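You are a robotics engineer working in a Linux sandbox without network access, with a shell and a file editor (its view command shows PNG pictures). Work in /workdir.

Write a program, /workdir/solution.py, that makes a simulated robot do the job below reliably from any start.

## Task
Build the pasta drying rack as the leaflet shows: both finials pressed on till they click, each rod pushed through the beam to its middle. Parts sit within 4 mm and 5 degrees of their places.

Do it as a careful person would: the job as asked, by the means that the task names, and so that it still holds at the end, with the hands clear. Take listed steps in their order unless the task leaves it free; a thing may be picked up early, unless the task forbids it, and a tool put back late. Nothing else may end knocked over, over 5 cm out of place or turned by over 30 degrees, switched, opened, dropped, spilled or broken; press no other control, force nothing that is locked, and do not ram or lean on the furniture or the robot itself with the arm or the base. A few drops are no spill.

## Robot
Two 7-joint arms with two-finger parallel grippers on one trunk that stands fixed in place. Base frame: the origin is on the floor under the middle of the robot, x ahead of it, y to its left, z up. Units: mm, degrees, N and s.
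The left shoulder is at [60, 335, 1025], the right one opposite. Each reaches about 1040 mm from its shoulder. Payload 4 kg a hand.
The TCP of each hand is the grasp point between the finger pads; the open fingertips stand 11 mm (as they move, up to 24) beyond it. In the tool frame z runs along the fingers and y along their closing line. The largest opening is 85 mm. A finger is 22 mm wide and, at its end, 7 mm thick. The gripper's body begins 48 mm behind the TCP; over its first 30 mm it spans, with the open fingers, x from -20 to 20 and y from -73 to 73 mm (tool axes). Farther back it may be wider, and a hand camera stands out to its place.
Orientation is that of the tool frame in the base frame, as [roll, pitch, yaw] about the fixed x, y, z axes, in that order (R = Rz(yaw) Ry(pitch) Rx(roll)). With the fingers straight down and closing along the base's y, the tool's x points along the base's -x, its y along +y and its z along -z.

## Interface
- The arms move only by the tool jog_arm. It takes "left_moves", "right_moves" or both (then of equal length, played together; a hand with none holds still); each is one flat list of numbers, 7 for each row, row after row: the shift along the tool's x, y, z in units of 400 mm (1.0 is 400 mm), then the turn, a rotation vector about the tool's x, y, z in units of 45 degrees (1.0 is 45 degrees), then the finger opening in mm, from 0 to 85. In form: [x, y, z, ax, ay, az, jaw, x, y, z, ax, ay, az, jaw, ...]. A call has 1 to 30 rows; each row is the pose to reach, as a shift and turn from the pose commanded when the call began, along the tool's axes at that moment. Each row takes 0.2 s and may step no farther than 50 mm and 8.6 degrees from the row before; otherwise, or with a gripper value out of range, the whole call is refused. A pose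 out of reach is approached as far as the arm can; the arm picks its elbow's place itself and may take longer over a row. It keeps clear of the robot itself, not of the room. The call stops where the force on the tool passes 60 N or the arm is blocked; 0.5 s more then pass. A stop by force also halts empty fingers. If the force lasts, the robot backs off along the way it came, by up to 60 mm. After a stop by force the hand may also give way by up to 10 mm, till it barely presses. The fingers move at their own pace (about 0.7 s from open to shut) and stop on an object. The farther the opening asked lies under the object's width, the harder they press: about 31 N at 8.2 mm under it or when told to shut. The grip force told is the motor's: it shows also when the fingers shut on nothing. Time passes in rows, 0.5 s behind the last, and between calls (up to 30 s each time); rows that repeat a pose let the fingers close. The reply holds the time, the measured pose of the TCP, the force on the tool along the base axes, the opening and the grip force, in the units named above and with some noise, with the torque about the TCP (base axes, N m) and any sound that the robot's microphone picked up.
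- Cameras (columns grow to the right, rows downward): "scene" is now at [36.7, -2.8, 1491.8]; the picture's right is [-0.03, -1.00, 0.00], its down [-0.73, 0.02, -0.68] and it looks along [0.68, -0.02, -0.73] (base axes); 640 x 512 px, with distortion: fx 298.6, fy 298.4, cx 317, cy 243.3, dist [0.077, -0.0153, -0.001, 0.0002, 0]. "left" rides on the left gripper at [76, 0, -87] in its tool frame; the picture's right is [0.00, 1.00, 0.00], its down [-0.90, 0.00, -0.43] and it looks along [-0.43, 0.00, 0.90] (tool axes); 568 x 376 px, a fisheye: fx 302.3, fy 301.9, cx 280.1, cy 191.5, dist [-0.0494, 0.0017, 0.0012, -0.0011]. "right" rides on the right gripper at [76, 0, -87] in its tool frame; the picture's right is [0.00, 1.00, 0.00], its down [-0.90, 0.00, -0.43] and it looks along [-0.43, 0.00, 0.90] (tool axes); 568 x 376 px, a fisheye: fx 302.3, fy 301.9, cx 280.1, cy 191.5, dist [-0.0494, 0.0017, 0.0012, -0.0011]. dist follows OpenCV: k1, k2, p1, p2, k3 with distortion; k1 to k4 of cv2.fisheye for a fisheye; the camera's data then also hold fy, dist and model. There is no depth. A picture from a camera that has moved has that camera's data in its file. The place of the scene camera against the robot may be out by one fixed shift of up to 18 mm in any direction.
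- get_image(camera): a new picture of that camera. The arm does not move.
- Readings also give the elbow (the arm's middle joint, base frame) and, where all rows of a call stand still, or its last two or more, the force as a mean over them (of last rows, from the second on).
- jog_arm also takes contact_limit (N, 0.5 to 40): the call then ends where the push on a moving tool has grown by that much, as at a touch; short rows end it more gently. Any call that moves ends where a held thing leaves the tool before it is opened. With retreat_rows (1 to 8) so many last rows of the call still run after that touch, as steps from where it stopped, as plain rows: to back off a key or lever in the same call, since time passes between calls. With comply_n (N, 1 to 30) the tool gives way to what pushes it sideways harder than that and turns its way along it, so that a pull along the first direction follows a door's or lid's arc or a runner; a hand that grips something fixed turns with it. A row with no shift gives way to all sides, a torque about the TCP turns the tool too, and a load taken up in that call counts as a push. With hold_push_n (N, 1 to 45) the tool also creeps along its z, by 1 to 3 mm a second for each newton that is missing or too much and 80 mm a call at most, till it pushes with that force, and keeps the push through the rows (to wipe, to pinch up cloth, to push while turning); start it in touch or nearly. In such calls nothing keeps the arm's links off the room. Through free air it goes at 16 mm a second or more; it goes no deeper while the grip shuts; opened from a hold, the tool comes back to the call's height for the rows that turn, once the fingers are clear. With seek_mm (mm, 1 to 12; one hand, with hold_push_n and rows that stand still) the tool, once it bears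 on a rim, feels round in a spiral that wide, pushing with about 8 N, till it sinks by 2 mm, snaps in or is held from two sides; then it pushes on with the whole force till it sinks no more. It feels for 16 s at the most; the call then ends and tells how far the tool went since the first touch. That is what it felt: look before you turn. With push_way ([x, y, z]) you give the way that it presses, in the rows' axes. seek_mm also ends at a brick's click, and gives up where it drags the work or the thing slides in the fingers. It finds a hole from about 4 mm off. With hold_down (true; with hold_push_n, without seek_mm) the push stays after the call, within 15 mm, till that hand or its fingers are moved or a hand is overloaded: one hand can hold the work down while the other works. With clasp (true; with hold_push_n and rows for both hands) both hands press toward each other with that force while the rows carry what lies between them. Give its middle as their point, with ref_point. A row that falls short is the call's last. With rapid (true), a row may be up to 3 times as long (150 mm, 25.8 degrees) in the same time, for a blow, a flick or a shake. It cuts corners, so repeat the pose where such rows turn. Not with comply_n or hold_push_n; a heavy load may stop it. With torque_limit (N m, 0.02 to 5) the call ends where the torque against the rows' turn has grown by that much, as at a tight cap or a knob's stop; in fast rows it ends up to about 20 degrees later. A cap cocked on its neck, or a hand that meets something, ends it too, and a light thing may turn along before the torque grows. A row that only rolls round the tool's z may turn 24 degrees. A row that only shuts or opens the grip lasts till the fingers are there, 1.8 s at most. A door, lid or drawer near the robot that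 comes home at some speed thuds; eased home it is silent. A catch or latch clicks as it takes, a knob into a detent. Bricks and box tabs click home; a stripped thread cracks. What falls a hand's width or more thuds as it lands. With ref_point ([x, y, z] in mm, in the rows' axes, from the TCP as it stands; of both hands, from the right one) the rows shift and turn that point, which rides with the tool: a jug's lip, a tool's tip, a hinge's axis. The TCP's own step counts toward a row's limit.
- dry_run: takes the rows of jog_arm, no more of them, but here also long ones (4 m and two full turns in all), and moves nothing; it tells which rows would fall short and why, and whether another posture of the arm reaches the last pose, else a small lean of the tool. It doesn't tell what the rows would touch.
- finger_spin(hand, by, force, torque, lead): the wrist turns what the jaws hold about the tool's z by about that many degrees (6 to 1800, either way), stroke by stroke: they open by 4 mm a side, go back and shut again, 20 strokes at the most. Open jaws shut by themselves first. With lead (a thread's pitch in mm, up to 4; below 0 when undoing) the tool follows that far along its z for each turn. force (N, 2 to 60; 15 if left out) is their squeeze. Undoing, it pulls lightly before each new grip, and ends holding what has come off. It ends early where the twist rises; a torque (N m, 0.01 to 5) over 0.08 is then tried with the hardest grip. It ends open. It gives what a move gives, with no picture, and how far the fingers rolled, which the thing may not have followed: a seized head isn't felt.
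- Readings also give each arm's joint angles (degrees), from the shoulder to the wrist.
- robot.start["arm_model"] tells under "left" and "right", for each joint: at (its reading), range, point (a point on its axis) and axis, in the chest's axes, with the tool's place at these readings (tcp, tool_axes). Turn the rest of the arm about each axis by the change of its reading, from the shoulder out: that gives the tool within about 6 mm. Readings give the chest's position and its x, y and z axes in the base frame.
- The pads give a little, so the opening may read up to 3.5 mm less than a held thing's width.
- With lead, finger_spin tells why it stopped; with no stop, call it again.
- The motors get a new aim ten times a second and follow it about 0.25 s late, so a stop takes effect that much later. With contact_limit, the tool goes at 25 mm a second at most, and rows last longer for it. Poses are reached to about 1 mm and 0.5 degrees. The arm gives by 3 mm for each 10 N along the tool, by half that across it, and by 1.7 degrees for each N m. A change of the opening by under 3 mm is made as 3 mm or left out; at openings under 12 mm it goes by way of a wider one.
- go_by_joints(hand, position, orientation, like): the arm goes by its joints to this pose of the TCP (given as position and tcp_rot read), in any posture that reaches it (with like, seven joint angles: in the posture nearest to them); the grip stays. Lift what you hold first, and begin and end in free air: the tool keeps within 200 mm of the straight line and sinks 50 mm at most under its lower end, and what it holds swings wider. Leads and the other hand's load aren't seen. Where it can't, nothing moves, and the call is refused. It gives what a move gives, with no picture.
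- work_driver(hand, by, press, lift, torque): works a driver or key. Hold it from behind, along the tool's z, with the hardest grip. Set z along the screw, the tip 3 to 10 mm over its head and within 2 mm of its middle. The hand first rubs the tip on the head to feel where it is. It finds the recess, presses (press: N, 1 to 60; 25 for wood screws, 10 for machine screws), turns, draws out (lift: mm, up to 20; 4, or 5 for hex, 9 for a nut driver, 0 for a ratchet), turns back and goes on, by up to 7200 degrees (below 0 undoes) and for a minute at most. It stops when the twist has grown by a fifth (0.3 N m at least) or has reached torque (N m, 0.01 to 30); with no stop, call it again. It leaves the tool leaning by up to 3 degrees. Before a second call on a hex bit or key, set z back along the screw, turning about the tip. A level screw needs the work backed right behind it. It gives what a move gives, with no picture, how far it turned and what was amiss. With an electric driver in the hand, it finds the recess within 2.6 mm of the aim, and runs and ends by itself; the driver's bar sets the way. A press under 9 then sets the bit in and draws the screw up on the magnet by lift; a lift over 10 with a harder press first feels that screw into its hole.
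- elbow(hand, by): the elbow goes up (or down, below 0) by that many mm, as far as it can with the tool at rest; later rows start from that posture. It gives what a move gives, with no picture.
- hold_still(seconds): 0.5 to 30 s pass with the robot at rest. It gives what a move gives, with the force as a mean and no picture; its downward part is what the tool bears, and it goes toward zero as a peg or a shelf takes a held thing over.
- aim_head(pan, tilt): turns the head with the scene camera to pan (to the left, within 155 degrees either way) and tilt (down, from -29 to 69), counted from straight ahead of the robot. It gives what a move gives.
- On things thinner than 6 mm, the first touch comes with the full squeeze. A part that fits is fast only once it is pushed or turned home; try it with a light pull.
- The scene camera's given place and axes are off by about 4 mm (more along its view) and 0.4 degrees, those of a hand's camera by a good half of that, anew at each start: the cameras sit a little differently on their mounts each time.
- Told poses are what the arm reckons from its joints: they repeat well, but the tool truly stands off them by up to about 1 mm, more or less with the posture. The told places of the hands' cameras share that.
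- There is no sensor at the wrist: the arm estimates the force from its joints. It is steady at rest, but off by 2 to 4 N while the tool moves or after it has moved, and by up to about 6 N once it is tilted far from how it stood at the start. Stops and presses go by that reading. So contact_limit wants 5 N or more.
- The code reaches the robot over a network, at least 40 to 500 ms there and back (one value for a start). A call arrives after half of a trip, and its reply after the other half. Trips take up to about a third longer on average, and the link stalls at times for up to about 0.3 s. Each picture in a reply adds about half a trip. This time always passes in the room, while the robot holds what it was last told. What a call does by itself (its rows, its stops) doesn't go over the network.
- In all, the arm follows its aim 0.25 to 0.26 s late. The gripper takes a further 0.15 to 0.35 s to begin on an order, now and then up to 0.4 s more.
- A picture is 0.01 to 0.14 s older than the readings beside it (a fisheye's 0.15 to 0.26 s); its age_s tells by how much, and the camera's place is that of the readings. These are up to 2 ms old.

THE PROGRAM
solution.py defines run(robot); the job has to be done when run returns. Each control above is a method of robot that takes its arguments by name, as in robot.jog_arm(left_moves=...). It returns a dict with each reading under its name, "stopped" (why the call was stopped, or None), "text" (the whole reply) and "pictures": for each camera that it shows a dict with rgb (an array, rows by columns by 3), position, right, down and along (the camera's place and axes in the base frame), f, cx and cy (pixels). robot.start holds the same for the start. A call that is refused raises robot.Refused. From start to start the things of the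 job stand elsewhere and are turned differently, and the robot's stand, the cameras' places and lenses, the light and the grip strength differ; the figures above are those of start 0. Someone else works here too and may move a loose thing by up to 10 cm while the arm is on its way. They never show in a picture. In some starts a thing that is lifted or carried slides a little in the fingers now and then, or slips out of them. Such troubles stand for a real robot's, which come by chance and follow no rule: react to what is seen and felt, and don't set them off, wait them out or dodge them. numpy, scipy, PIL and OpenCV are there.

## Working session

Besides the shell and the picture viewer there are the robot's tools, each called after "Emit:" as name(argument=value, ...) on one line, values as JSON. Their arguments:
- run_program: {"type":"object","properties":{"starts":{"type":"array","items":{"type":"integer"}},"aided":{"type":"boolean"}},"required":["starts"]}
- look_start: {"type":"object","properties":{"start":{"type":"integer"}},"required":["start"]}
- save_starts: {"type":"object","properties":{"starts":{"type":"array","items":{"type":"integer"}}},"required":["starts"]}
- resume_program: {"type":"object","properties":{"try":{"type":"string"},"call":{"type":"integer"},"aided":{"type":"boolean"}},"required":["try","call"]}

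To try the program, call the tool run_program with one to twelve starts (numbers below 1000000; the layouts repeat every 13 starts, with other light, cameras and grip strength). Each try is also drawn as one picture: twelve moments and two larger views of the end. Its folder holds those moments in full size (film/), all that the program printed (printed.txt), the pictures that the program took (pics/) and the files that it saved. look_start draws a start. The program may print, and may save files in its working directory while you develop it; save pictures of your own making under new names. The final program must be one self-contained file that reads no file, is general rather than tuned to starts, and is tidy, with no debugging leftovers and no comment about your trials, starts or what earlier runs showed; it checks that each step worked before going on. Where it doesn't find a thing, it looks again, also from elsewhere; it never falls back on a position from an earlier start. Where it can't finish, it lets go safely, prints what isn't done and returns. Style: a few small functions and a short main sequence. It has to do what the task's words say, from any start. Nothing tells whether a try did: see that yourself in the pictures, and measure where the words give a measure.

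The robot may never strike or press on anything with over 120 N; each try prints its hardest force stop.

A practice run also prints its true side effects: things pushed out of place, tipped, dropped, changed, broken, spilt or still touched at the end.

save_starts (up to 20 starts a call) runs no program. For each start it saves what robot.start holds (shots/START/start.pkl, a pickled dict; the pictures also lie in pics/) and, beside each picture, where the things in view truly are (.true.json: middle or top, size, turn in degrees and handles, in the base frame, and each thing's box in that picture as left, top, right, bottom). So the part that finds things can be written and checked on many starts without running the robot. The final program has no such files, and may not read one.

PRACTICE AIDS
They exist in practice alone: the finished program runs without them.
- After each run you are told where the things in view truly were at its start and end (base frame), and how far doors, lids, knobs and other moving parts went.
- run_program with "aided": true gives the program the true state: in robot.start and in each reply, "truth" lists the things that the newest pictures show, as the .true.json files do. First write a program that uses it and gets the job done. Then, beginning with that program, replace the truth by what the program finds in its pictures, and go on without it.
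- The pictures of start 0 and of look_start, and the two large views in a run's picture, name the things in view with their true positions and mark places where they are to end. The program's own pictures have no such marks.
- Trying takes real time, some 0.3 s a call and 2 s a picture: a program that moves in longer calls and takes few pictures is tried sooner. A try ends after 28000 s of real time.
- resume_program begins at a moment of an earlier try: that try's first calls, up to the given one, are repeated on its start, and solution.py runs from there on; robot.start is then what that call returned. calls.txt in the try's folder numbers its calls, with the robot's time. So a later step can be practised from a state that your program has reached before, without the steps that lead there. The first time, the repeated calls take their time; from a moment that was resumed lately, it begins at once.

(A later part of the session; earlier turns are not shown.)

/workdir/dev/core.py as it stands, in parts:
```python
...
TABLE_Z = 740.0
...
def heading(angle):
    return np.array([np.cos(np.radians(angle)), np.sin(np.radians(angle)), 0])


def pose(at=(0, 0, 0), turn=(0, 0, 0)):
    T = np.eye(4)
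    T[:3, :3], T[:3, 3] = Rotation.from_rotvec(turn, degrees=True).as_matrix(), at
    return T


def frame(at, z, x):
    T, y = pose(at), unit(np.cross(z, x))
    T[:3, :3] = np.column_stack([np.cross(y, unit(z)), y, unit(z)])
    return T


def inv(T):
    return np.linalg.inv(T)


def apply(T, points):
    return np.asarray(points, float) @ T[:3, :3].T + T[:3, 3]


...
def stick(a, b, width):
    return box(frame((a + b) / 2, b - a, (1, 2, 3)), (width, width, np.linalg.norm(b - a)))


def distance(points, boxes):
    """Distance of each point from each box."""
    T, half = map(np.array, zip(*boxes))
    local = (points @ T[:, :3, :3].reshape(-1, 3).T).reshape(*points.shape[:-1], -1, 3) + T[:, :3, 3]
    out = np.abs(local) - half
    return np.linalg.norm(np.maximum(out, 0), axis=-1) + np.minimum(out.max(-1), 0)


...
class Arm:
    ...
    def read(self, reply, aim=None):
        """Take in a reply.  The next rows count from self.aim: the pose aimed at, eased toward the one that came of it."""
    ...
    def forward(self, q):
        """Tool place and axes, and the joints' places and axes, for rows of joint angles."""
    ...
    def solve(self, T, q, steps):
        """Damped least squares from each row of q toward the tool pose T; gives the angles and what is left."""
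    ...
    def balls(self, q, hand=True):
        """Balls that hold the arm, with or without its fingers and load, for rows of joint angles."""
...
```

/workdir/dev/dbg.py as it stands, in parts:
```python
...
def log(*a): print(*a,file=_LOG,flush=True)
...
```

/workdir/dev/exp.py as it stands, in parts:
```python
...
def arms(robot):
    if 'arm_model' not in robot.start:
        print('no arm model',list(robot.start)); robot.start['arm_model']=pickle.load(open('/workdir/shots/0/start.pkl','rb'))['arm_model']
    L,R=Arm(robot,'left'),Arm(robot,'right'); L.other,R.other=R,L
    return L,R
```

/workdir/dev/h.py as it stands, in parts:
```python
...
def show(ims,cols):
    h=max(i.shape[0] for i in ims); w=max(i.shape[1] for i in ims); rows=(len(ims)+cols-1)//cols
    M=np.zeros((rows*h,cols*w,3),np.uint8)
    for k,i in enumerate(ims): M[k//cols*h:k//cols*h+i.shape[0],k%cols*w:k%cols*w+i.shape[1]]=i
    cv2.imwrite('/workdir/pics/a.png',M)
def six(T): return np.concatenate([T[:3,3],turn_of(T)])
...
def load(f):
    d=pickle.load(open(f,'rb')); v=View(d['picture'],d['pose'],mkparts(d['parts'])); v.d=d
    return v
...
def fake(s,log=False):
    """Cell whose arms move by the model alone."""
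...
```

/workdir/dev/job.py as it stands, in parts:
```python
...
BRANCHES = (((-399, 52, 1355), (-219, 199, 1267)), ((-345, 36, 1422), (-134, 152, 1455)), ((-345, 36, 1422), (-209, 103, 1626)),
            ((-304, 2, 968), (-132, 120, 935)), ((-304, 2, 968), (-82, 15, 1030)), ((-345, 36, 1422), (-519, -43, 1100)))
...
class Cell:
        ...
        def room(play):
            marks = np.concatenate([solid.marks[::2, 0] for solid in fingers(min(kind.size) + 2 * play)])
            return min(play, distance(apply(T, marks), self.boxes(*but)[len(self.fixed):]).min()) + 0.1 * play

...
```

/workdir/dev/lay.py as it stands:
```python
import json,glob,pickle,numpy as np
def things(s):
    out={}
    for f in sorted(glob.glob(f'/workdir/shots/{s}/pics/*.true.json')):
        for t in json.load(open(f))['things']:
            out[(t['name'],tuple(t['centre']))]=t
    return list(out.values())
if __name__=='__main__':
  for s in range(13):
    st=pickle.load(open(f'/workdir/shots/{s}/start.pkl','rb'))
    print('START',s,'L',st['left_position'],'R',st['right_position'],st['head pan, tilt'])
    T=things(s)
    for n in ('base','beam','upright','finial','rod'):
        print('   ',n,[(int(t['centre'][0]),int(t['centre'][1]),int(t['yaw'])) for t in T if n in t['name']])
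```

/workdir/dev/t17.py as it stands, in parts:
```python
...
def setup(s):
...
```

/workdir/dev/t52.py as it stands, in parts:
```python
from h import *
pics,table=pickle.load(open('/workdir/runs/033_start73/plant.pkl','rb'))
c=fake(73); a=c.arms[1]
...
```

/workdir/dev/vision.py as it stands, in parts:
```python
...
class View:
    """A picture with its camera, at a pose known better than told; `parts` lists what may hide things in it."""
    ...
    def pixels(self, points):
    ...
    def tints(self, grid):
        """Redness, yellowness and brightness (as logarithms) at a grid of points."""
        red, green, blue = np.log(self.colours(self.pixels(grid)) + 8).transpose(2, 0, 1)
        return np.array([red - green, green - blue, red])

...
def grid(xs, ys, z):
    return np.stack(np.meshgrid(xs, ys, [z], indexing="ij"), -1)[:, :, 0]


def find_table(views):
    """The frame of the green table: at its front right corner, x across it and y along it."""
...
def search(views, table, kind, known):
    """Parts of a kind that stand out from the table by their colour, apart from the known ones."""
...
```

View /workdir/pics/a.png

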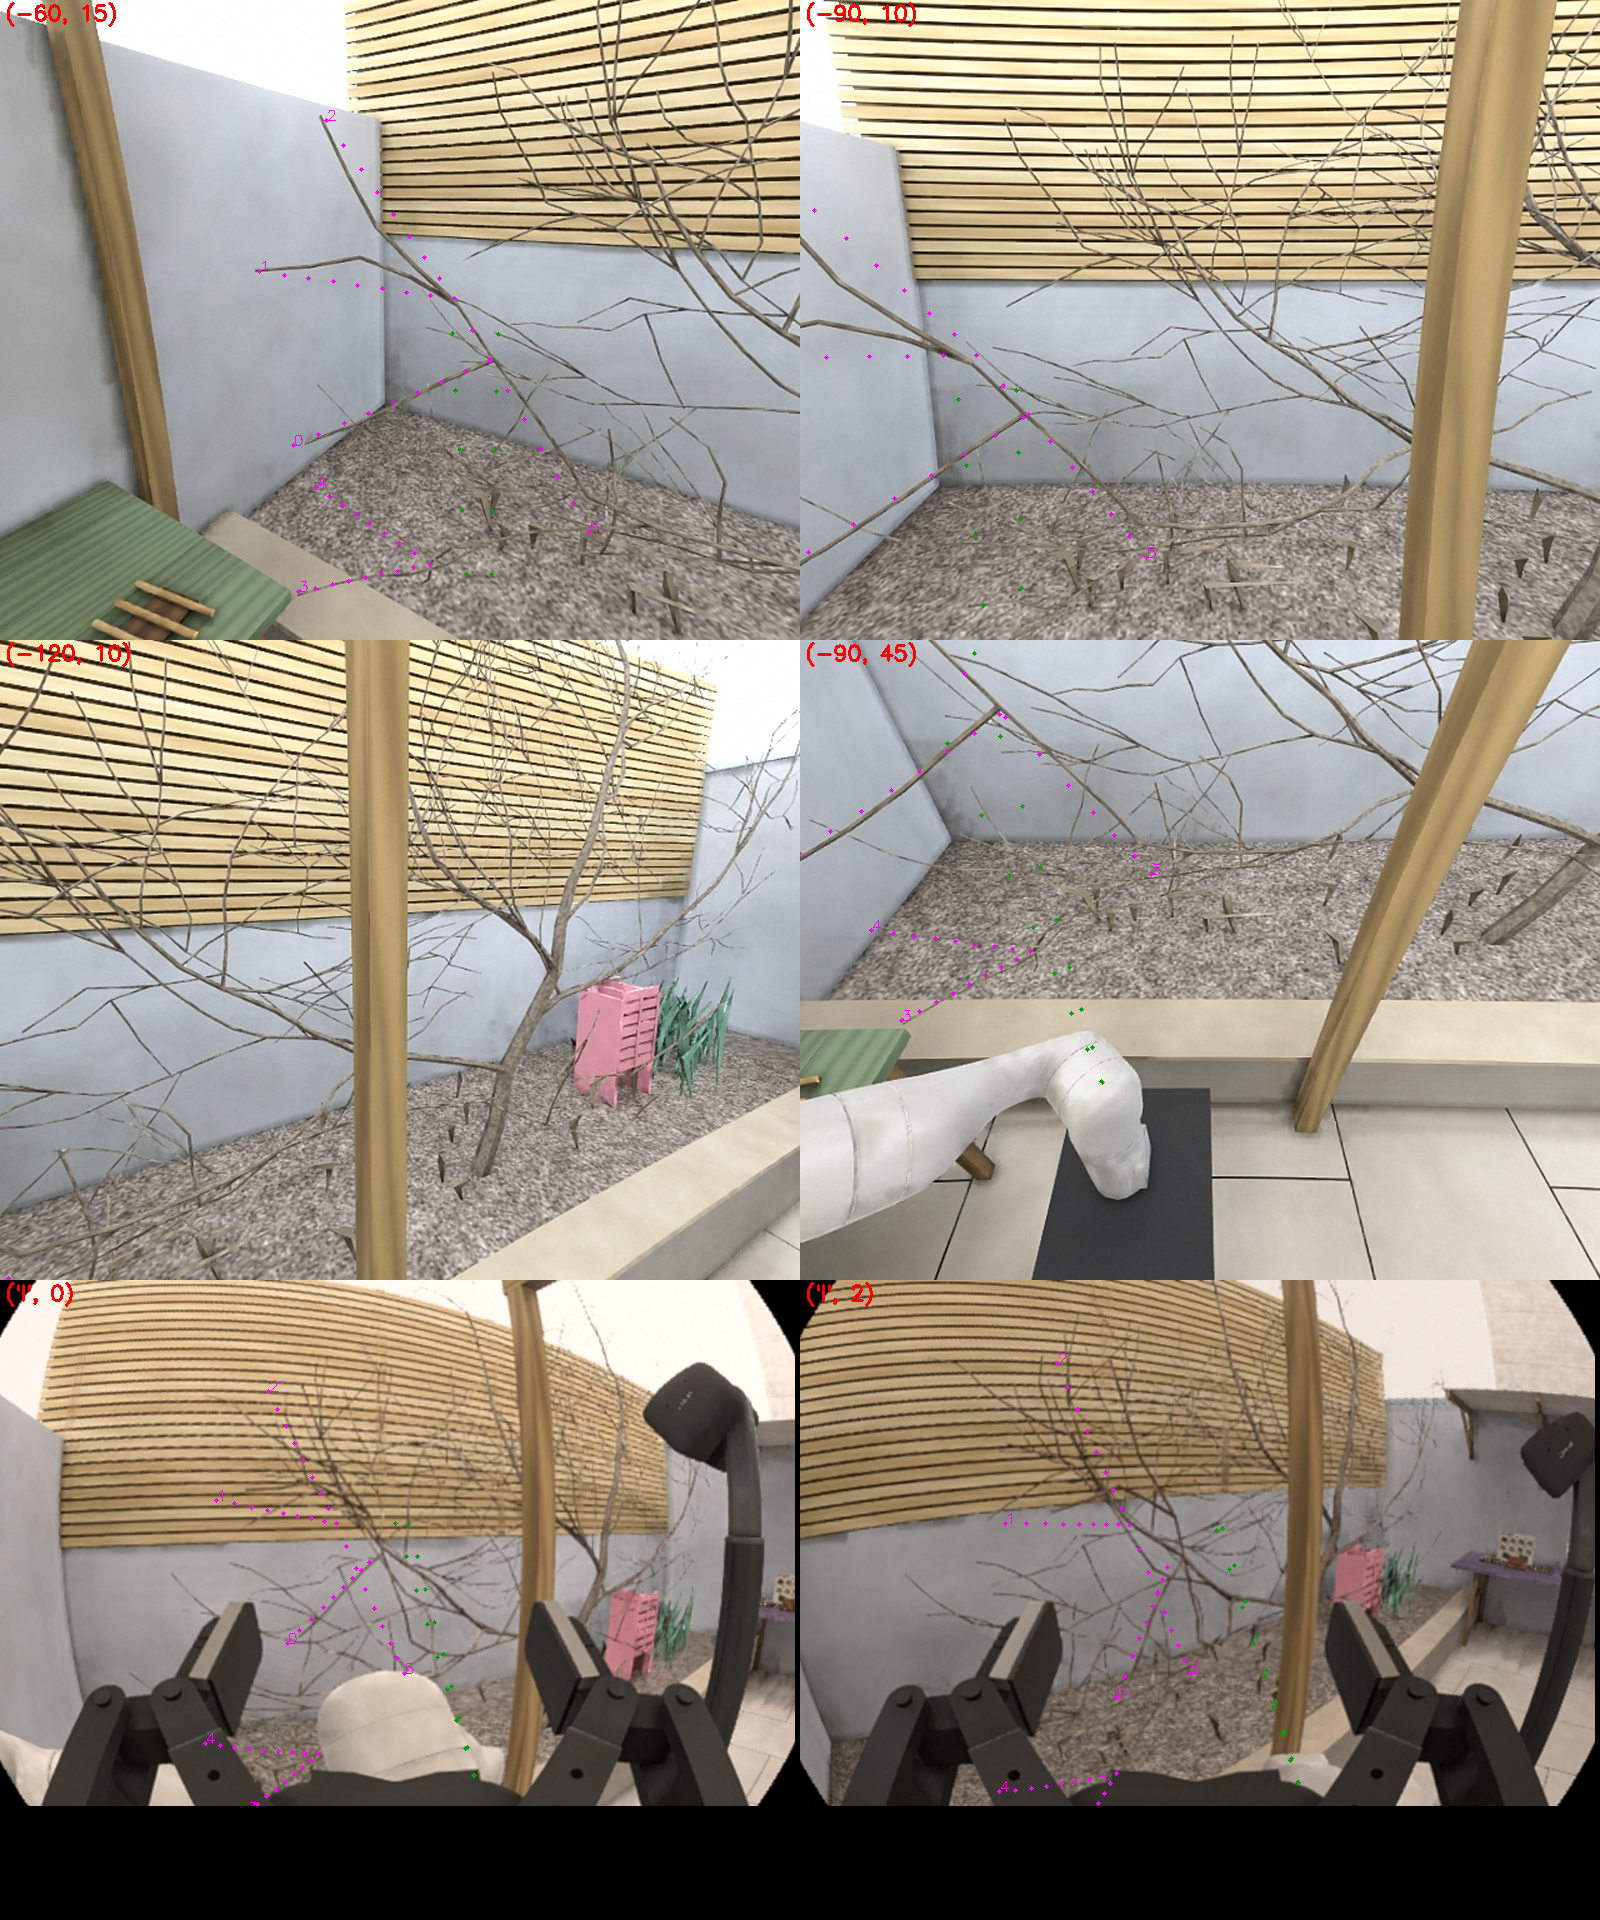

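```bash
cd /workdir/dev; cat > t53.py <<'E'
from h import *
for run,s in [(31,70),(31,64),(31,71),(31,62)]:
    c=fake(s); a=c.arms[1]; print('==',s,six(c.table)[[0,1,5]]); last=None; L=open(f'/workdir/runs/{run:03d}_start{s}/log.txt').read().split('\n'); out=[]
    for l in L:
        if l.startswith('STEP'): step=l
        m=re.search(r' r (gbj|move) (\[[^]]*\]).* q(\[[^]]*\])(.*)',l)
        if m:
            q=np.array([eval(m.group(3))],float); r=a.room(q,c.fixed,c.arms[0].q)[0,4:10]
            out.append((r.min(),f"{step if 'step' in dir() else ''} {l[:8]} {m.group(1)} {np.round(eval(m.group(2))).astype(int).tolist()} q{m.group(3)} room {r.min():.0f}({r.argmin()}) {m.group(4)[:8]}"))
    k=int(np.argmin([o[0] for o in out]))
    for o in out[max(k-5,0):k+4]: print(o[1])
E
python t53.py
cat > t54.py <<'E'
from t17 import *
for s in map(int,sys.argv[1:]):
    c=setup(s); o=[]
    for a in c.arms:
        r=a.room(a.home[None],c.fixed,a.other.home)[0]; o.append(f"{a.side[0]} {a.forward(a.home[None])[0][0].round().astype(int).tolist()} q{a.home.round().astype(int).tolist()} room {r.min():.0f}({r.argmin()})")
    print(s,' | '.join(o))
E
python t54.py 0 1 2 3 4 5 6 7 8 9 10 11 12 73
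```

```text
== 70 [ 485.09 -637.4     0.25]
      4.5 gbj [378, -683, 1017] q[-51, 24, -4, 82, 2, 74, -133] room -35(4)  dq 0  
      5.4 gbj [402, -676, 1019] q[-47, 24, -1, 81, -1, 73, -133] room -34(1)  dq 0  
      7.8 gbj [540, -586, 1067] q[-16, 27, 20, 69, -9, 78, -128] room -13(1)  dq 0  
      9.4 gbj [507, -590, 1032] q[-9, 31, 38, 72, -18, 82, -124] room -3(0)  dq 0  
== 64 [684.77   6.22  45.25]
STEP 13 finish 413      4.0 gbj [371, -20, 1003] q[46, 20, -1, 91, 4, 69, 133] room -53(0)  dq 4  
STEP 13 finish 413      6.7 gbj [276, -292, 1030] q[71, -19, 45, 120, 14, 74, 148] room 18(5)  dq 0  
STEP 2 beam 81    187.1 gbj [305, -168, 1020] q[53, -2, 6, 115, 14, 66, 147] room 41(0)  dq 2  
STEP 2 beam 81    189.3 gbj [290, -22, 976] q[36, 15, -30, 106, 20, 60, 145] room 59(0)  dq 1  
== 71 [ 495. -600.    0.]
STEP 13 finish 662      5.8 gbj [634, -440, 1051] q[-5, 32, 22, 66, -25, 76, -126] room -21(0)  dq 0  
STEP 13 finish 662      9.2 gbj [496, -559, 1030] q[11, 42, 77, 77, -40, 91, -119] room 22(0)  dq 1  
STEP 13 finish 662     27.7 gbj [577, -334, 1052] q[47, 37, 85, 87, -46, 77, -142] room 119(0)  dq 1  
STEP 0 upright 17     40.4 gbj [496, -560, 1030] q[11, 41, 77, 77, -40, 92, -119] room 19(0)  dq 2  
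== 62 [ 485. -700.    0.]
STEP 13 finish 456      4.5 gbj [455, -286, 1050] q[-43, 34, -83, 90, 34, 86, 139] room -20(0)  dq 0  
STEP 13 finish 456      6.7 gbj [367, -338, 1049] q[-71, 33, -104, 104, 31, 84, 142] room -18(0)  dq 1  
STEP 13 finish 456      8.7 gbj [275, -365, 1030] q[-95, 33, -122, 118, 28, 82, 144] room 18(0)  dq 4  
STEP 13 finish 456     19.6 gbj [295, -347, 1028] q[-83, 29, -112, 114, 27, 82, 142] room 18(0)  dq 1  
0 l [332, 357, 1030] q[-76, 37, -111, 111, 35, 85, 137] room 238(10) | r [501, -480, 1030] q[23, 37, 77, 83, -36, 88, -128] room 46(4)
1 l [405, 401, 1030] q[-69, 30, -87, 100, 31, 80, 157] room 185(3) | r [220, -287, 1030] q[39, -21, 15, 125, 5, 75, 154] room 82(4)
2 l [394, 427, 1030] q[-70, 48, -106, 101, 46, 94, 142] room 199(3) | r [518, -463, 1030] q[23, 37, 73, 81, -35, 87, -133] room 41(4)
3 l [492, 431, 1030] q[-56, 42, -82, 84, 42, 89, 156] room 185(3) | r [476, -462, 1030] q[26, 29, 70, 89, -28, 82, -135] room 36(5)
4 l [315, 566, 1030] q[-38, 7, 6, 102, -1, 71, -136] room 171(11) | r [432, -458, 1030] q[25, 18, 60, 96, -16, 75, -143] room 43(5)
5 l [340, 336, 1030] q[-77, 28, -104, 110, 28, 79, 144] room 229(10) | r [489, -589, 1030] q[7, 44, 79, 75, -43, 93, -115] room 32(4)
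6 l [421, 385, 1030] q[-63, 40, -95, 98, 40, 87, 144] room 222(3) | r [483, -449, 1030] q[27, 29, 68, 88, -27, 81, -137] room 43(5)
7 l [451, 390, 1030] q[-58, 47, -97, 93, 46, 93, 141] room 153(3) | r [271, -371, 1030] q[-105, 28, -123, 118, 24, 78, 154] room 41(4)
8 l [494, 425, 1030] q[-55, 42, -82, 84, 42, 89, 155] room 185(3) | r [487, -442, 1030] q[25, 27, 62, 88, -24, 80, -142] room 31(5)
9 l [373, 367, 1030] q[-65, 47, -110, 106, 44, 94, 130] room 243(3) | r [439, -436, 1030] q[33, 21, 68, 96, -20, 76, -142] room 33(5)
10 l [505, 402, 1030] q[-51, 49, -91, 83, 49, 95, 146] room 139(3) | r [456, -548, 1030] q[7, 27, 55, 85, -22, 80, -130] room 46(5)
11 l [384, 348, 1030] q[-65, 36, -100, 104, 36, 84, 139] room 236(10) | r [510, -487, 1030] q[21, 38, 75, 81, -37, 88, -128] room 58(4)
12 l [-32, 763, 1030] q[-86, 20, 22, 87, -8, 75, -70] room 174(3) | r [171, -238, 1030] q[75, -26, 19, 127, 8, 78, 121] room 89(11)
73 l [489, 438, 1030] q[-56, 40, -78, 84, 39, 87, 159] room 182(3) | r [329, -266, 1030] q[-69, 19, -101, 111, 20, 74, 142] room 21(4)
```

```bash
cd /workdir/dev; sed -n '1270,1300p' ../runs/027_start46/log.txt | grep ' r \|plan_taking' | cut -c1-150; cat > t55.py <<'E'
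from h import *
cells={s:fake(s) for s in range(13)}
dev=[]
for f in sorted(glob.glob('/workdir/runs/031*/log.txt')+glob.glob('/workdir/runs/027*46/log.txt')):
    run,s=re.search(r'runs/(\d+)_start(\d+)',f).groups(); s=int(s)
    c=cells[s%13]; a=c.arms[1]; q0=None
    for l in open(f):
        m=re.search(r' r (gbj|move) .* q(\[[^]]*\])',l)
        if not m: continue
        q=np.array([eval(m.group(2))],float)
        if m.group(1)=='gbj': q0=q; continue
        if q0 is None: continue
        (at,),(R,),P,_=a.forward(q); q0,miss=a.solve(frame(at,R[:,2],R[:,0]),q0,6)
        e=a.forward(q0)[2][0,3]-P[0,3]
        dev.append((np.linalg.norm(e),s,float(l[:8]),a.room(q0,c.fixed,c.arms[0].q)[0,4:10].min(),a.room(q,c.fixed,c.arms[0].q)[0,4:10].min()))
D=np.array(dev); print(len(D),np.percentile(D[:,0],[50,75,90,99,100]))
print(D[np.argsort(D[:,4])[:25]].round())
print(cells[0].arms[1].points.round(), cells[0].arms[1].zero)
E
python t55.py
```

```text
  1383.3 r move [666.4, -189.6, 945.0] F[-0.9, 0.2, 0.5] w11.6/27.6 q[-7, 32, -33, 111, 112, 23, -110] e[-0.2, -0.2, 0.2, -0.2, -0.1, 0.0] cl  
  1384.3 r move [666.9, -190.4, 950.9] F[0.1, -0.1, -2.1] w11.6/27.4 q[-5, 30, -29, 109, 97, 20, -97] e[-0.7, 0.6, 0.5, -0.0, -0.4, -0.0]  
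  1389.9 r move [760.4, -178.0, 948.5] F[-0.1, -1.0, 0.3] w11.6/28.0 q[-4, 41, -31, 91, 80, 22, -74] e[0.3, 0.6, -0.0, -0.0, 0.1, -0.0] cl  
  1390.9 r move [759.9, -176.9, 945.4] F[1.9, -0.7, 1.1] w11.6/27.8 q[-2, 40, -26, 93, 89, 20, -84] e[0.3, -0.5, -0.1, -0.2, 0.0, -0.1]  
  1392.3 r move [759.8, -176.8, 945.4] F[1.7, -0.2, 1.2] w19.6/0.0 q[-2, 40, -26, 93, 89, 20, -84]   
  1394.7 r move [679.1, -187.8, 1020.1] F[2.1, 0.5, 1.2] w19.6/0.0 q[-8, 26, -33, 103, 75, 21, -73] e[-0.8, 0.5, -0.6, 0.0, -0.0, -0.0]  
  > plan_taking
  < plan_taking ('right', (-72, 47, 15), [671.0, -480.1, 756.0, 0.0, 0.0, -21.7])
  1406.4 r gbj [569.8, -439.5, 853.5] F[1.0, -1.2, 2.0] w19.6/0.1 q[-19, 36, -19, 134, 148, 41, -158] dq 1  
  1408.0 r move [604.4, -453.7, 807.5] F[-0.7, -0.7, 2.0] w27.5/0.0 q[-25, 47, -25, 127, 148, 46, -152] e[0.2, 0.1, 0.2, -0.1, -0.1, -0.0]  
  1410.8 r move [606.6, -453.5, 807.9] F[0.2, -1.6, 0.9] w27.5/0.1 q[-26, 48, -27, 127, 147, 47, -151] e[0.3, 0.1, 0.1, -0.2, -0.1, 0.1]  
  1413.1 r move [606.0, -453.5, 770.1] F[0.8, -1.0, 2.9] w27.5/0.1 q[-28, 55, -30, 126, 150, 54, -150] e[0.1, 0.4, -0.5, 0.2, -0.1, -0.2] cl  
  1414.4 r move [606.0, -453.5, 770.0] F[0.8, -1.3, 3.0] w11.6/27.8 q[-28, 55, -30, 126, 150, 54, -150]   
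  1416.4 r move [606.6, -453.1, 860.1] F[0.4, -2.1, 0.9] w11.6/27.7 q[-29, 39, -30, 126, 139, 40, -143] e[0.4, -0.2, -0.2, 0.1, -0.1, -0.0]  {'the rig
1519 [ 1.34  2.56  4.34 10.3  52.97]
[[  47.   46. 1416.    2.  -36.]
 [  36.   46. 1411.    2.  -15.]
 [  29.   46. 1408.    0.  -15.]
 [   2.   66.  726.   -3.   -4.]
 [  53.   46. 1413.   21.   -2.]
 [  53.   46. 1414.   21.   -2.]
 [   2.   46. 1368.   -3.   -1.]
 [   4.   46. 1359.    9.    7.]
 [   1.   62.  553.   11.   11.]
 [   1.   62.  552.   11.   11.]
 [   1.   46. 1362.   12.   11.]
 [   2.   66.  335.   10.   12.]
 [   1.   70.  664.   14.   13.]
 [   1.   66.  783.   12.   14.]
 [   3.   66.  836.   11.   14.]
 [   3.   66.  834.   11.   14.]
 [   2.   66.  721.   15.   15.]
 [  10.   70.  689.   22.   16.]
 [   0.   65.  849.   16.   16.]
 [   0.   66.  290.   17.   17.]
 [   2.   66.  718.   19.   18.]
 [   0.   65.  851.   19.   19.]
 [   0.   65.  850.   19.   19.]
 [   2.   46.  557.   24.   22.]
 [   2.   46.  554.   24.   22.]]
[[  60. -330.  897.]
 [  56. -334. 1025.]
 [  66. -350. 1235.]
 [  84. -357. 1444.]
 [ 229. -504. 1413.]
 [ 300. -580. 1397.]
 [ 301. -580. 1229.]] [ -40.62    4.78    6.29   93.9    -0.58   81.3  -133.03]
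```

```bash
cd /workdir/dev; cat > t56.py <<'E'
from h import *
pics,table=pickle.load(open('/workdir/runs/033_start73/plant.pkl','rb'))
ims=[]
for k in (('l',0),('l',2)):
    p=pics[k]; v=View(p); sc=4; x0,y0=130,40
    im=cv2.resize(p['rgb'][y0:y0+320,x0:x0+200,::-1],None,fx=sc,fy=sc,interpolation=cv2.INTER_CUBIC)
    im=cv2.convertScaleAbs(im,alpha=1.5,beta=-50)
    for i,e in enumerate(BRANCHES):
        for u in (v.pixels(apply(table,e))-(x0,y0)+.5)*sc: cv2.circle(im,u.astype(int).tolist(),4,(255,0,255),-1)
        cv2.putText(im,str(i),u.astype(int).tolist(),0,0.7,(255,0,255),1)
    ims.append(im)
show(ims,2); print(six(table))
E
python t56.py
```

```text
[ 535. -605.    0.    0.    0.    0.]
```

View /workdir/pics/a.png

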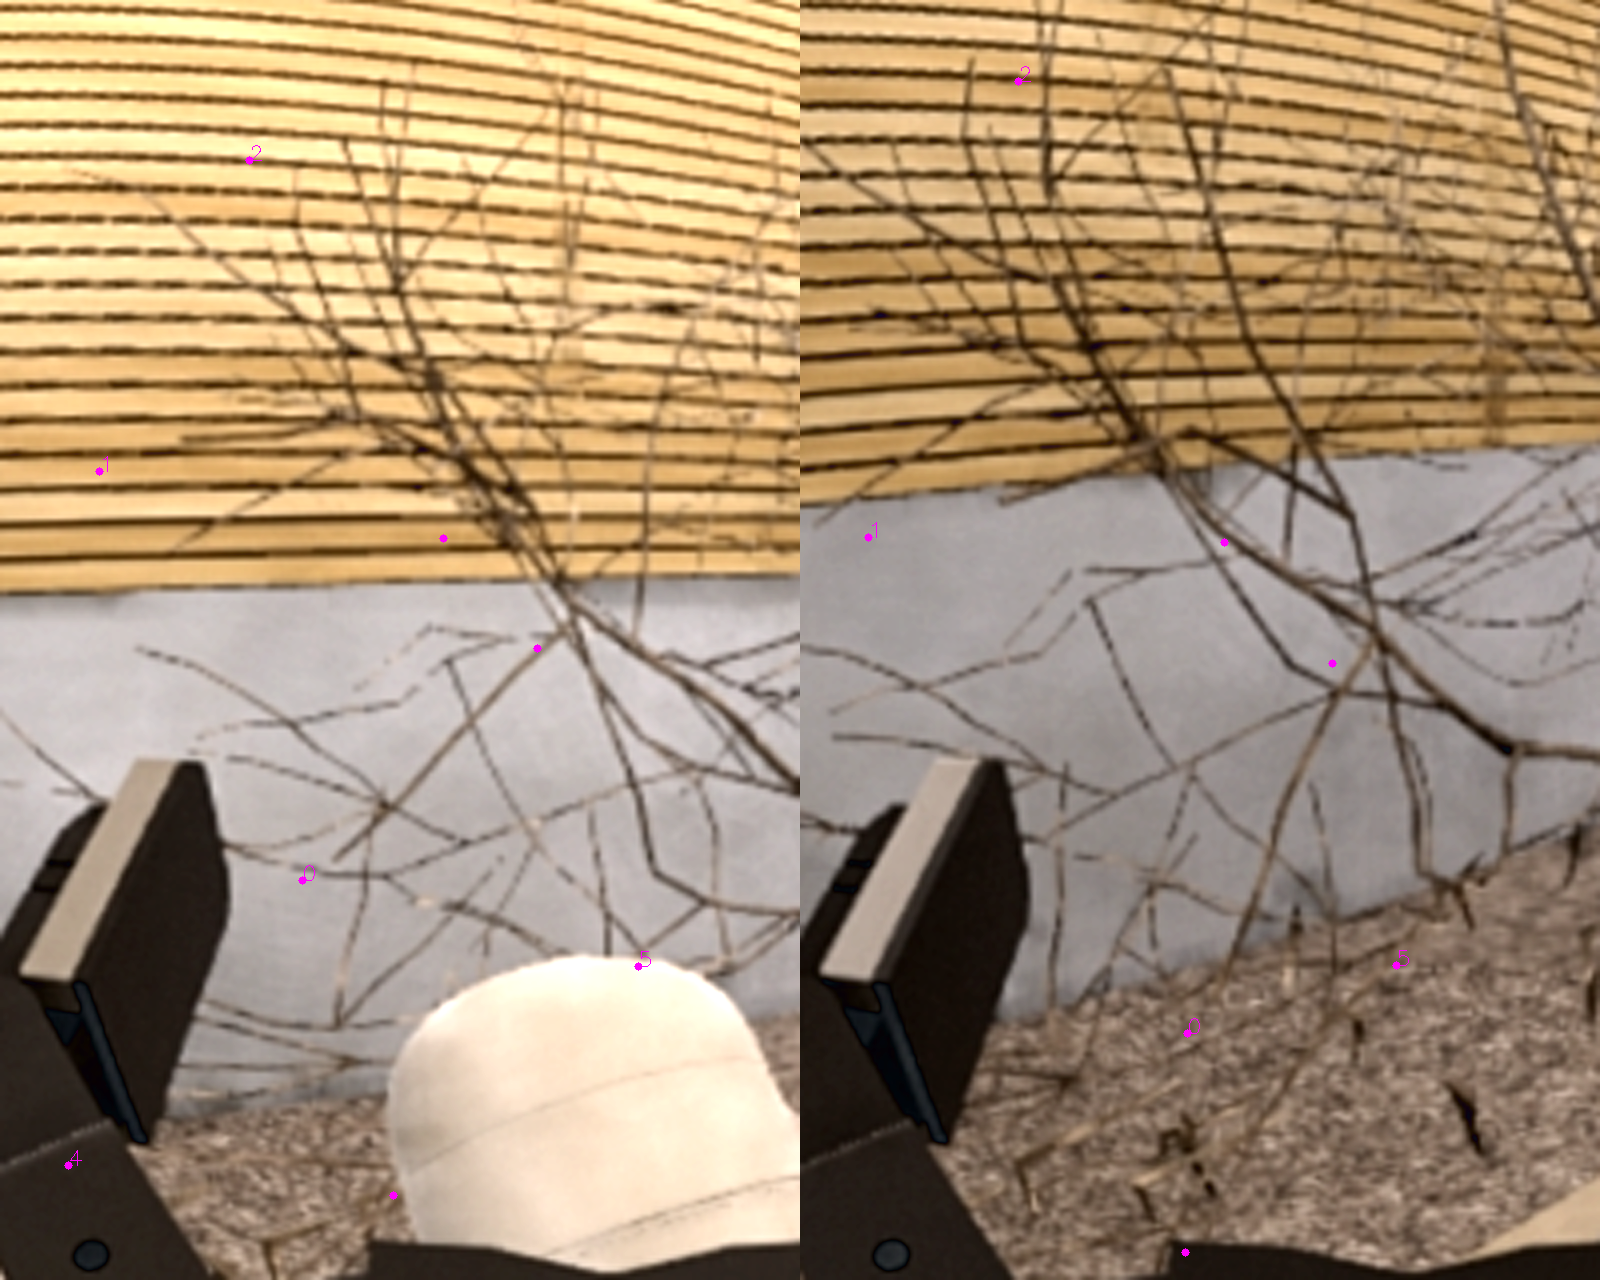

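```bash
cd /workdir/dev; cat > t57.py <<'E'
from h import *
from scipy.optimize import least_squares
pics,table=pickle.load(open('/workdir/runs/033_start73/plant.pkl','rb'))
V={k:View(p) for k,p in pics.items()}
h=lambda x,y:(x/4-.5+130,y/4-.5+40); s=lambda x,y:(x/1.25,y/1.25)
l0,l2,s1,s2,s4=('l',0),('l',2),(-60,15),(-90,10),(-90,45)
obs=dict(tip0={l0:h(335,858),l2:h(415,1000),s1:s(305,443)},
 j0={l0:h(572,625),l2:h(575,637),s1:s(493,361),s2:s(229,413),s4:s(200,708-640)},
 tip1={l0:h(182,440),l2:h(202,502),s1:s(256,271)},
 b1={l0:h(345,413),l2:h(392,432),s1:s(360,258)},
 j1={l0:h(525,497),l2:h(550,515),s1:s(452,298),s2:s(160,355)},
 tip2={l0:h(345,143),l2:h(368,72),s1:s(320,116)},
 b2={l0:h(425,360),l2:h(445,337),s1:s(380,228)},
 b5={l0:h(655,873),l2:h(625,872),s2:s(340,524),s4:s(340,845-640)},
 j3={l0:h(400,1195),s1:s(432,566)}, tip4={l0:h(200,1157),s1:s(317,482)},
 post={l0:(538/1.4,(1550-1280)/1.4),l2:(502/1.4,(1575-1280)/1.4),s2:s(662,300)})
def res(x):
    out=[x[:3]/10]
    for P,o in zip(x[3:].reshape(-1,3),obs.values()):
        for k,u in o.items(): out.append(V[k].pixels(P-(x[:3] if k[0]!='l' else 0))-u)
    return np.concatenate(out)
x0=np.concatenate([np.zeros(3)]+[(200,-550,1300) if k!='post' else (-200,-750,1400) for k in obs]).astype(float)
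r=least_squares(res,x0,loss='soft_l1'); print('shift',r.x[:3])
i=3
for (k,o),P in zip(obs.items(),r.x[3:].reshape(-1,3)):
    print(k,P,apply(inv(table),P),np.abs(r.fun[i:i+2*len(o)]).max().round(1)); i+=2*len(o)
v=V[s4]; f=least_squares(lambda p:v.pixels(np.array([*p,0]))-s(505,490),(-200,-750)); print('post foot',f.x,apply(inv(table),(*f.x,0)))
# true table corner through the hand cameras of several surveys
for run,st in [(31,73),(31,62),(31,63),(31,64),(31,65),(31,66),(31,67),(31,68),(31,69),(31,70),(31,71),(31,72)]:
    vs=[load(f'/workdir/runs/{run:03d}_start{st}/v{n:03d}.pkl') for n in (4,5,6)]
    T=find_table(vs); c=fake(st); print(st,None if T is None else six(T)[[0,1,5]],six(c.table)[[0,1,5]])
E
python t57.py
```

```text
shift [-4.23 -1.17  1.7 ]
tip0 [ 298.9  -412.37 1273.81] [-236.1   192.63 1273.81] 0.6
j0 [ 121.23 -535.45 1368.62] [-413.77   69.55 1368.62] 2.4
tip1 [ 363.94 -420.1  1465.89] [-171.06  184.9  1465.89] 0.4
b1 [ 261.86 -475.71 1482.04] [-273.14  129.29 1482.04] 6.0
j1 [ 163.3  -501.73 1443.39] [-371.7   103.27 1443.39] 2.5
tip2 [ 286.18 -449.71 1621.84] [-248.82  155.29 1621.84] 1.1
b2 [ 234.36 -475.42 1515.98] [-300.64  129.58 1515.98] 2.1
b5 [  17.32 -615.14 1179.11] [-517.68  -10.14 1179.11] 1.6
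j3 [ 224.99 -607.87  964.76] [-310.01   -2.87  964.76] 0.1
tip4 [ 366.23 -503.1  1130.66] [-168.77  101.9  1130.66] 21.0
post [-449.11 -730.46 1447.67] [-984.11 -125.46 1447.67] 60.6
post foot [-432.94 -677.07] [-967.94  -72.07    0.  ]
73 [ 540. -600.    0.] [ 535. -600.    0.]
62 [ 487.8  -698.16   -0.25] [ 485. -700.    0.]
63 [ 486.06 -597.54   -0.25] [ 470. -590.    0.]
64 None [684.77   6.22  45.25]
65 [ 495. -595.    0.] [ 495.09 -613.4     0.5 ]
66 [ 490. -655.    0.] [ 465.57 -659.89   -0.25]
67 [ 490. -595.    0.] [ 475. -595.    0.]
68 [ 490. -605.    0.] [ 461.86 -608.87   -0.75]
69 [ 493.33 -652.52    0.25] [ 455.92 -650.91   -0.5 ]
70 [ 495. -645.    0.] [ 485.09 -637.4     0.25]
71 [ 495. -600.    0.] [ 495. -600.    0.]
72 [ 495. -700.    0.] [ 479.63 -689.91   -0.25]
```

```bash
cd /workdir/dev; cat > t58.py <<'E'
from h import *
# true frames (scene convention: 16 mm before the edge)
def true_table(c,s):
    if s%13==12:
        # tape gun: (694,664) for corner (492,-599) ; (-49,1031) in layout 12 turned 45
        return pose((-49,1031,0),45*Z)@pose((-(694-476),-(664+599),0))
    T=c.table; return pose((476+50*(s%13==8),-599+50*round((T[1,3]+603)/50),0))
NEW=dict(b0=((-403,65,1369),(-225,188,1274)),b1=((-361,98,1443),(-262,124,1482)),b1b=((-262,124,1482),(-160,180,1466)),b2=((-361,98,1443),(-238,150,1622)),b5=((-361,98,1443),(-507,-15,1179)),
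 b3=((-299,-8,965),(-132,120,935)),b4=((-299,-8,965),(-82,15,1030)),post=((-955,-75,0),(-955,-75,2000)))
if __name__=='__main__':
  cells={s:fake(s) for s in range(13)}
  for s,c in cells.items(): print(s,six(c.table)[[0,1,5]],six(true_table(c,s))[[0,1,5]])
  rows=[]
  for f in sorted(glob.glob('/workdir/runs/*/log.txt')):
    run,s=re.search(r'runs/(\d+)_start(\d+)',f).groups(); s=int(s)
    c=cells[s%13]; a=c.arms[1]; Q=[a.q];fl=[0]; T=true_table(c,s)
    for l in open(f):
        m=re.search(r' r (gbj|move) .* q(\[[^]]*\])',l)
        if m: Q.append(eval(m.group(2))); fl.append('leant' in l)
    Q=np.array(Q,float); B=[stick(*apply(T,e),0) for e in NEW.values()]
    _,_,P,A=a.forward(Q)
    cen,rad=a.balls(Q); d=distance(cen,B); 
    links=np.concatenate([P[:,i,None]+np.linspace(0,1,21)[:,None]*(P[:,j]-P[:,i])[:,None] for i,j in((1,3),(3,5))],1); dl=distance(links,B)
    for n,(q,k) in enumerate(zip(Q,fl)):
        i,b=np.unravel_index(dl[n].argmin(),dl[n].shape); rows.append((int(run),s,n,k,dl[n].min(),i,b,(d[n]-rad[:,None]).min(),*q))
  R=np.array(rows); seen=set(); n=0
  print('run start n leant dist link branch room q')
  for r in R[np.argsort(R[:,4])]:
    key=(r[1]%13,r[3],r[6],r[5]//3,r[2]==0)
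    if key in seen: continue
    seen.add(key); print(r.astype(int).tolist()); n+=1
    if n>45: break
E
python t58.py
```

```text
0 [ 473.24 -597.6     0.25] [ 476. -599.    0.]
1 [ 480. -645.    0.] [ 476. -649.    0.]
2 [ 465. -595.    0.] [ 476. -599.    0.]
3 [ 485. -595.    0.] [ 476. -599.    0.]
4 [ 461.94 -646.     -0.5 ] [ 476. -649.    0.]
5 [ 468.46 -624.27   -1.  ] [ 476. -599.    0.]
6 [ 490.22 -601.5     0.25] [ 476. -599.    0.]
7 [ 479.05 -693.51   -0.25] [ 476. -699.    0.]
8 [ 530. -605.    0.] [ 526. -599.    0.]
9 [ 480. -610.    0.] [ 476. -599.    0.]
10 [ 483.54 -706.4     0.25] [ 476. -699.    0.]
11 [ 468.86 -617.38   -0.25] [ 476. -599.    0.]
12 [687.5  -2.5  45. ] [689.93 -16.23  45.  ]
run start n leant dist link branch room q
[31, 70, 1, 0, 40, 16, 0, -24, -51, 24, -4, 82, 2, 74, -133]
[27, 44, 0, 0, 46, 30, 1, -11, -51, 4, -3, 93, 0, 82, -131]
[20, 0, 2, 0, 48, 29, 1, -6, -38, 9, 5, 85, -2, 82, -134]
[25, 21, 1, 0, 49, 32, 1, -6, -36, 5, 7, 95, -1, 80, -138]
[29, 58, 1, 0, 51, 15, 0, -6, -20, 28, 24, 77, -16, 74, -128]
[20, 0, 1, 0, 51, 30, 1, -2, -38, 8, 5, 88, -1, 82, -134]
[20, 0, 0, 0, 51, 31, 1, -6, -40, 4, 6, 93, 0, 81, -133]
[20, 0, 3, 0, 58, 31, 2, 0, -30, 12, -8, 87, -24, 70, -142]
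[31, 64, 1, 0, 60, 41, 0, 0, 46, 20, -1, 91, 4, 69, 133]
[31, 73, 29, 1, 63, 20, 4, -1, -67, 21, -102, 111, 22, 75, 138]
[31, 62, 2, 0, 64, 19, 0, 0, -71, 33, -104, 104, 31, 84, 142]
[31, 73, 1, 0, 66, 20, 4, 1, -50, 20, -88, 101, 20, 78, 142]
[33, 73, 0, 0, 70, 17, 0, 4, -23, 27, -55, 86, 22, 78, 147]
[29, 50, 36, 0, 70, 20, 1, 5, -63, 16, -95, 109, 16, 72, 143]
[25, 18, 205, 0, 71, 41, 6, 13, -6, 47, 36, 108, -105, 55, 129]
[26, 32, 125, 0, 72, 41, 6, 14, 3, 55, 54, 106, 80, -80, -46]
[31, 62, 1, 0, 74, 17, 0, 9, -43, 34, -83, 90, 34, 86, 139]
[27, 46, 312, 1, 74, 17, 0, 9, -29, 39, -30, 126, 139, 40, -143]
[27, 46, 309, 0, 74, 17, 0, 9, -26, 48, -27, 127, 147, 47, -151]
[29, 50, 29, 0, 78, 20, 3, 13, -60, 15, -91, 110, 13, 73, 138]
[31, 73, 28, 1, 78, 22, 4, 13, -69, 19, -101, 111, 19, 74, 142]
[31, 64, 2, 0, 78, 41, 4, 20, 71, -19, 45, 120, 14, 74, 148]
[24, 7, 2, 0, 79, 20, 4, 14, -75, 31, -104, 106, 30, 82, 146]
[29, 52, 208, 0, 80, 36, 6, 24, -10, 64, 42, 93, 81, -76, -42]
[26, 32, 149, 0, 81, 37, 6, 23, -13, 59, 42, 92, -100, 80, 134]
[20, 0, 96, 0, 81, 39, 6, 24, -3, 64, 64, 96, -101, 95, 132]
[31, 66, 127, 0, 83, 16, 0, 21, -13, 46, -27, 116, 138, 46, -145]
[25, 16, 60, 0, 84, 15, 0, 25, -42, 49, -99, 89, 61, 89, 128]
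[29, 58, 0, 0, 86, 15, 0, 28, -13, 22, -34, 90, 13, 70, 156]
[27, 49, 249, 0, 87, 41, 5, 29, -6, 55, 34, 125, 58, -65, -25]
[25, 21, 2, 0, 88, 32, 2, 32, -3, 12, 32, 95, -11, 85, -139]
[27, 49, 423, 0, 88, 36, 2, 32, -46, 11, -33, 82, -2, 80, -23]
[31, 62, 146, 0, 88, 28, 0, 30, -17, 37, 25, 129, 72, -52, -28]
[29, 56, 1, 0, 88, 32, 2, 31, 1, 16, 48, 95, -15, 87, -130]
[29, 52, 182, 0, 89, 15, 0, 29, -6, 51, 42, 87, 61, -73, -68]
[27, 46, 0, 0, 89, 17, 0, 25, -37, 32, -75, 87, 31, 84, 141]
[27, 43, 1, 0, 90, 16, 0, 13, -22, 28, 31, 82, -14, 74, -129]
[31, 62, 4, 0, 90, 20, 4, 25, -83, 29, -112, 114, 27, 82, 142]
[31, 73, 24, 0, 90, 34, 2, 33, -35, 17, -52, 82, 14, 74, 142]
[25, 18, 153, 0, 91, 41, 5, 33, 20, 76, 61, 117, -140, 85, 127]
[31, 68, 0, 0, 92, 15, 0, 33, -18, 19, -39, 81, 12, 83, 159]
[26, 35, 154, 0, 93, 15, 0, 32, 1, 46, 29, 115, 43, -45, -39]
[24, 1, 50, 0, 93, 20, 4, 28, -78, 20, -107, 113, 20, 74, 145]
[31, 72, 4, 0, 94, 22, 4, 29, -97, 34, -122, 118, 28, 82, 145]
[26, 34, 66, 0, 94, 41, 5, 36, 18, 58, 41, 126, 40, -60, -39]
[25, 14, 1, 0, 95, 26, 2, 15, -16, 28, 35, 82, -17, 79, -129]
```

```bash
cd /workdir/dev; cat > t59.py <<'E'
from h import *
def ft(views):
    plane, points = grid(np.arange(-400, 1600, 5), np.arange(-1000, 1600, 5), TABLE_Z), []
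    for view in views:
        red, yellow, _ = ndimage.gaussian_filter(view.tints(plane), (0, 1, 1))
        patches, _ = ndimage.label(ndimage.binary_opening((yellow - red > 0.24) & (red < 0), iterations=2))
        points += list(plane[(patches > 0) & (np.bincount(patches.ravel())[patches] > 300)])
    points = np.array(points)
    if not len(points): return None
    yaw = min(np.arange(-80, 80, 0.25), key=lambda angle: np.ptp(points @ heading(angle)))
    local = apply(pose(turn=-yaw * Z), points)
    return len(points),six(pose(turn=yaw * Z) @ pose(local.min(0) * (1, 1, 0)))[[0,1,5]],np.ptp(local[:,0]).round()
for d in sorted(glob.glob('/workdir/runs/02[679]_*')+glob.glob('/workdir/runs/031_*')):
    s=int(d.split('start')[1]); L=open(d+'/log.txt').read(); ns=[int(n) for n in re.findall(r'look v(\d+)',L)[:3]]
    try: vs=[load(f'{d}/v{n:03d}.pkl') for n in ns]
    except Exception as e: print(d,e); continue
    print(s%13,s,ft(vs))
E
python t59.py | sort -n
```

```text
0 26 (50977, array([ 495., -605.,    0.]), np.float64(690.0))
0 39 (53420, array([ 490., -605.,    0.]), np.float64(700.0))
0 52 (46682, array([ 495., -595.,    0.]), np.float64(685.0))
0 65 (48347, array([ 495., -595.,    0.]), np.float64(685.0))
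1 27 (51220, array([ 491.23, -648.17,   -0.25]), np.float64(690.0))
1 40 (55558, array([ 495., -655.,    0.]), np.float64(685.0))
1 53 (53459, array([ 495., -650.,    0.]), np.float64(700.0))
1 66 (51448, array([ 490., -655.,    0.]), np.float64(690.0))
2 28 (50740, array([ 495., -605.,    0.]), np.float64(695.0))
2 41 (47519, array([ 490., -595.,    0.]), np.float64(690.0))
2 54 (43730, array([ 495., -600.,    0.]), np.float64(695.0))
2 67 (53177, array([ 490., -595.,    0.]), np.float64(695.0))
3 29 (54086, array([ 487.59, -598.14,   -0.25]), np.float64(692.0))
3 42 (53178, array([ 495., -610.,    0.]), np.float64(690.0))
3 55 (53960, array([ 491.02, -597.52,   -0.25]), np.float64(690.0))
3 68 (53605, array([ 490., -605.,    0.]), np.float64(695.0))
4 30 (51637, array([ 493.43, -644.75,   -0.25]), np.float64(688.0))
4 43 (52648, array([ 490., -655.,    0.]), np.float64(695.0))
4 56 (49913, array([ 490., -645.,    0.]), np.float64(695.0))
4 69 (49285, array([ 493.33, -652.52,    0.25]), np.float64(688.0))
5 31 (54563, array([ 488.5 , -647.77,   -0.25]), np.float64(701.0))
5 44 (53221, array([ 495., -640.,    0.]), np.float64(690.0))
5 57 (47773, array([ 490.86, -643.21,   -0.25]), np.float64(694.0))
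5 70 (53272, array([ 495., -645.,    0.]), np.float64(685.0))
6 32 (52871, array([ 490., -595.,    0.]), np.float64(715.0))
6 45 (51153, array([ 487.8 , -594.86,   -0.25]), np.float64(688.0))
6 58 (47344, array([ 491.12, -589.92,   -0.25]), np.float64(685.0))
6 71 (47095, array([ 495., -600.,    0.]), np.float64(690.0))
7 33 (53952, array([ 488.51, -697.59,   -0.25]), np.float64(692.0))
7 46 (47515, array([ 486.67, -693.2 ,   -0.25]), np.float64(689.0))
7 59 (57725, array([ 488.4 , -702.33,   -0.25]), np.float64(696.0))
7 72 (46159, array([ 495., -700.,    0.]), np.float64(690.0))
8 34 (56142, array([ 539.56, -602.34,   -0.25]), np.float64(694.0))
8 47 (55975, array([ 540., -600.,    0.]), np.float64(695.0))
8 60 (55578, array([ 534.62, -597.66,   -0.25]), np.float64(700.0))
8 73 (47177, array([ 540., -600.,    0.]), np.float64(690.0))
9 35 (53273, array([ 490., -600.,    0.]), np.float64(695.0))
9 48 (54736, array([ 488.4 , -602.33,   -0.25]), np.float64(688.0))
9 61 (54437, array([ 488.23, -594.86,   -0.25]), np.float64(692.0))
10 36 (51648, array([ 495., -700.,    0.]), np.float64(690.0))
10 49 (50727, array([ 483.26, -692.15,   -0.5 ]), np.float64(693.0))
10 62 (56512, array([ 487.8 , -698.16,   -0.25]), np.float64(696.0))
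11 37 (58190, array([ 490., -605.,    0.]), np.float64(695.0))
11 50 (41662, array([ 490., -590.,    0.]), np.float64(685.0))
11 63 (59428, array([ 486.06, -597.54,   -0.25]), np.float64(703.0))
12 38 (50958, array([697.5,  -2.5,  45. ]), np.float64(686.0))
12 51 (53933, array([697.5,  -7.5,  45. ]), np.float64(693.0))
12 64 (5601, array([707.18, 226.45,  34.  ]), np.float64(380.0))
```

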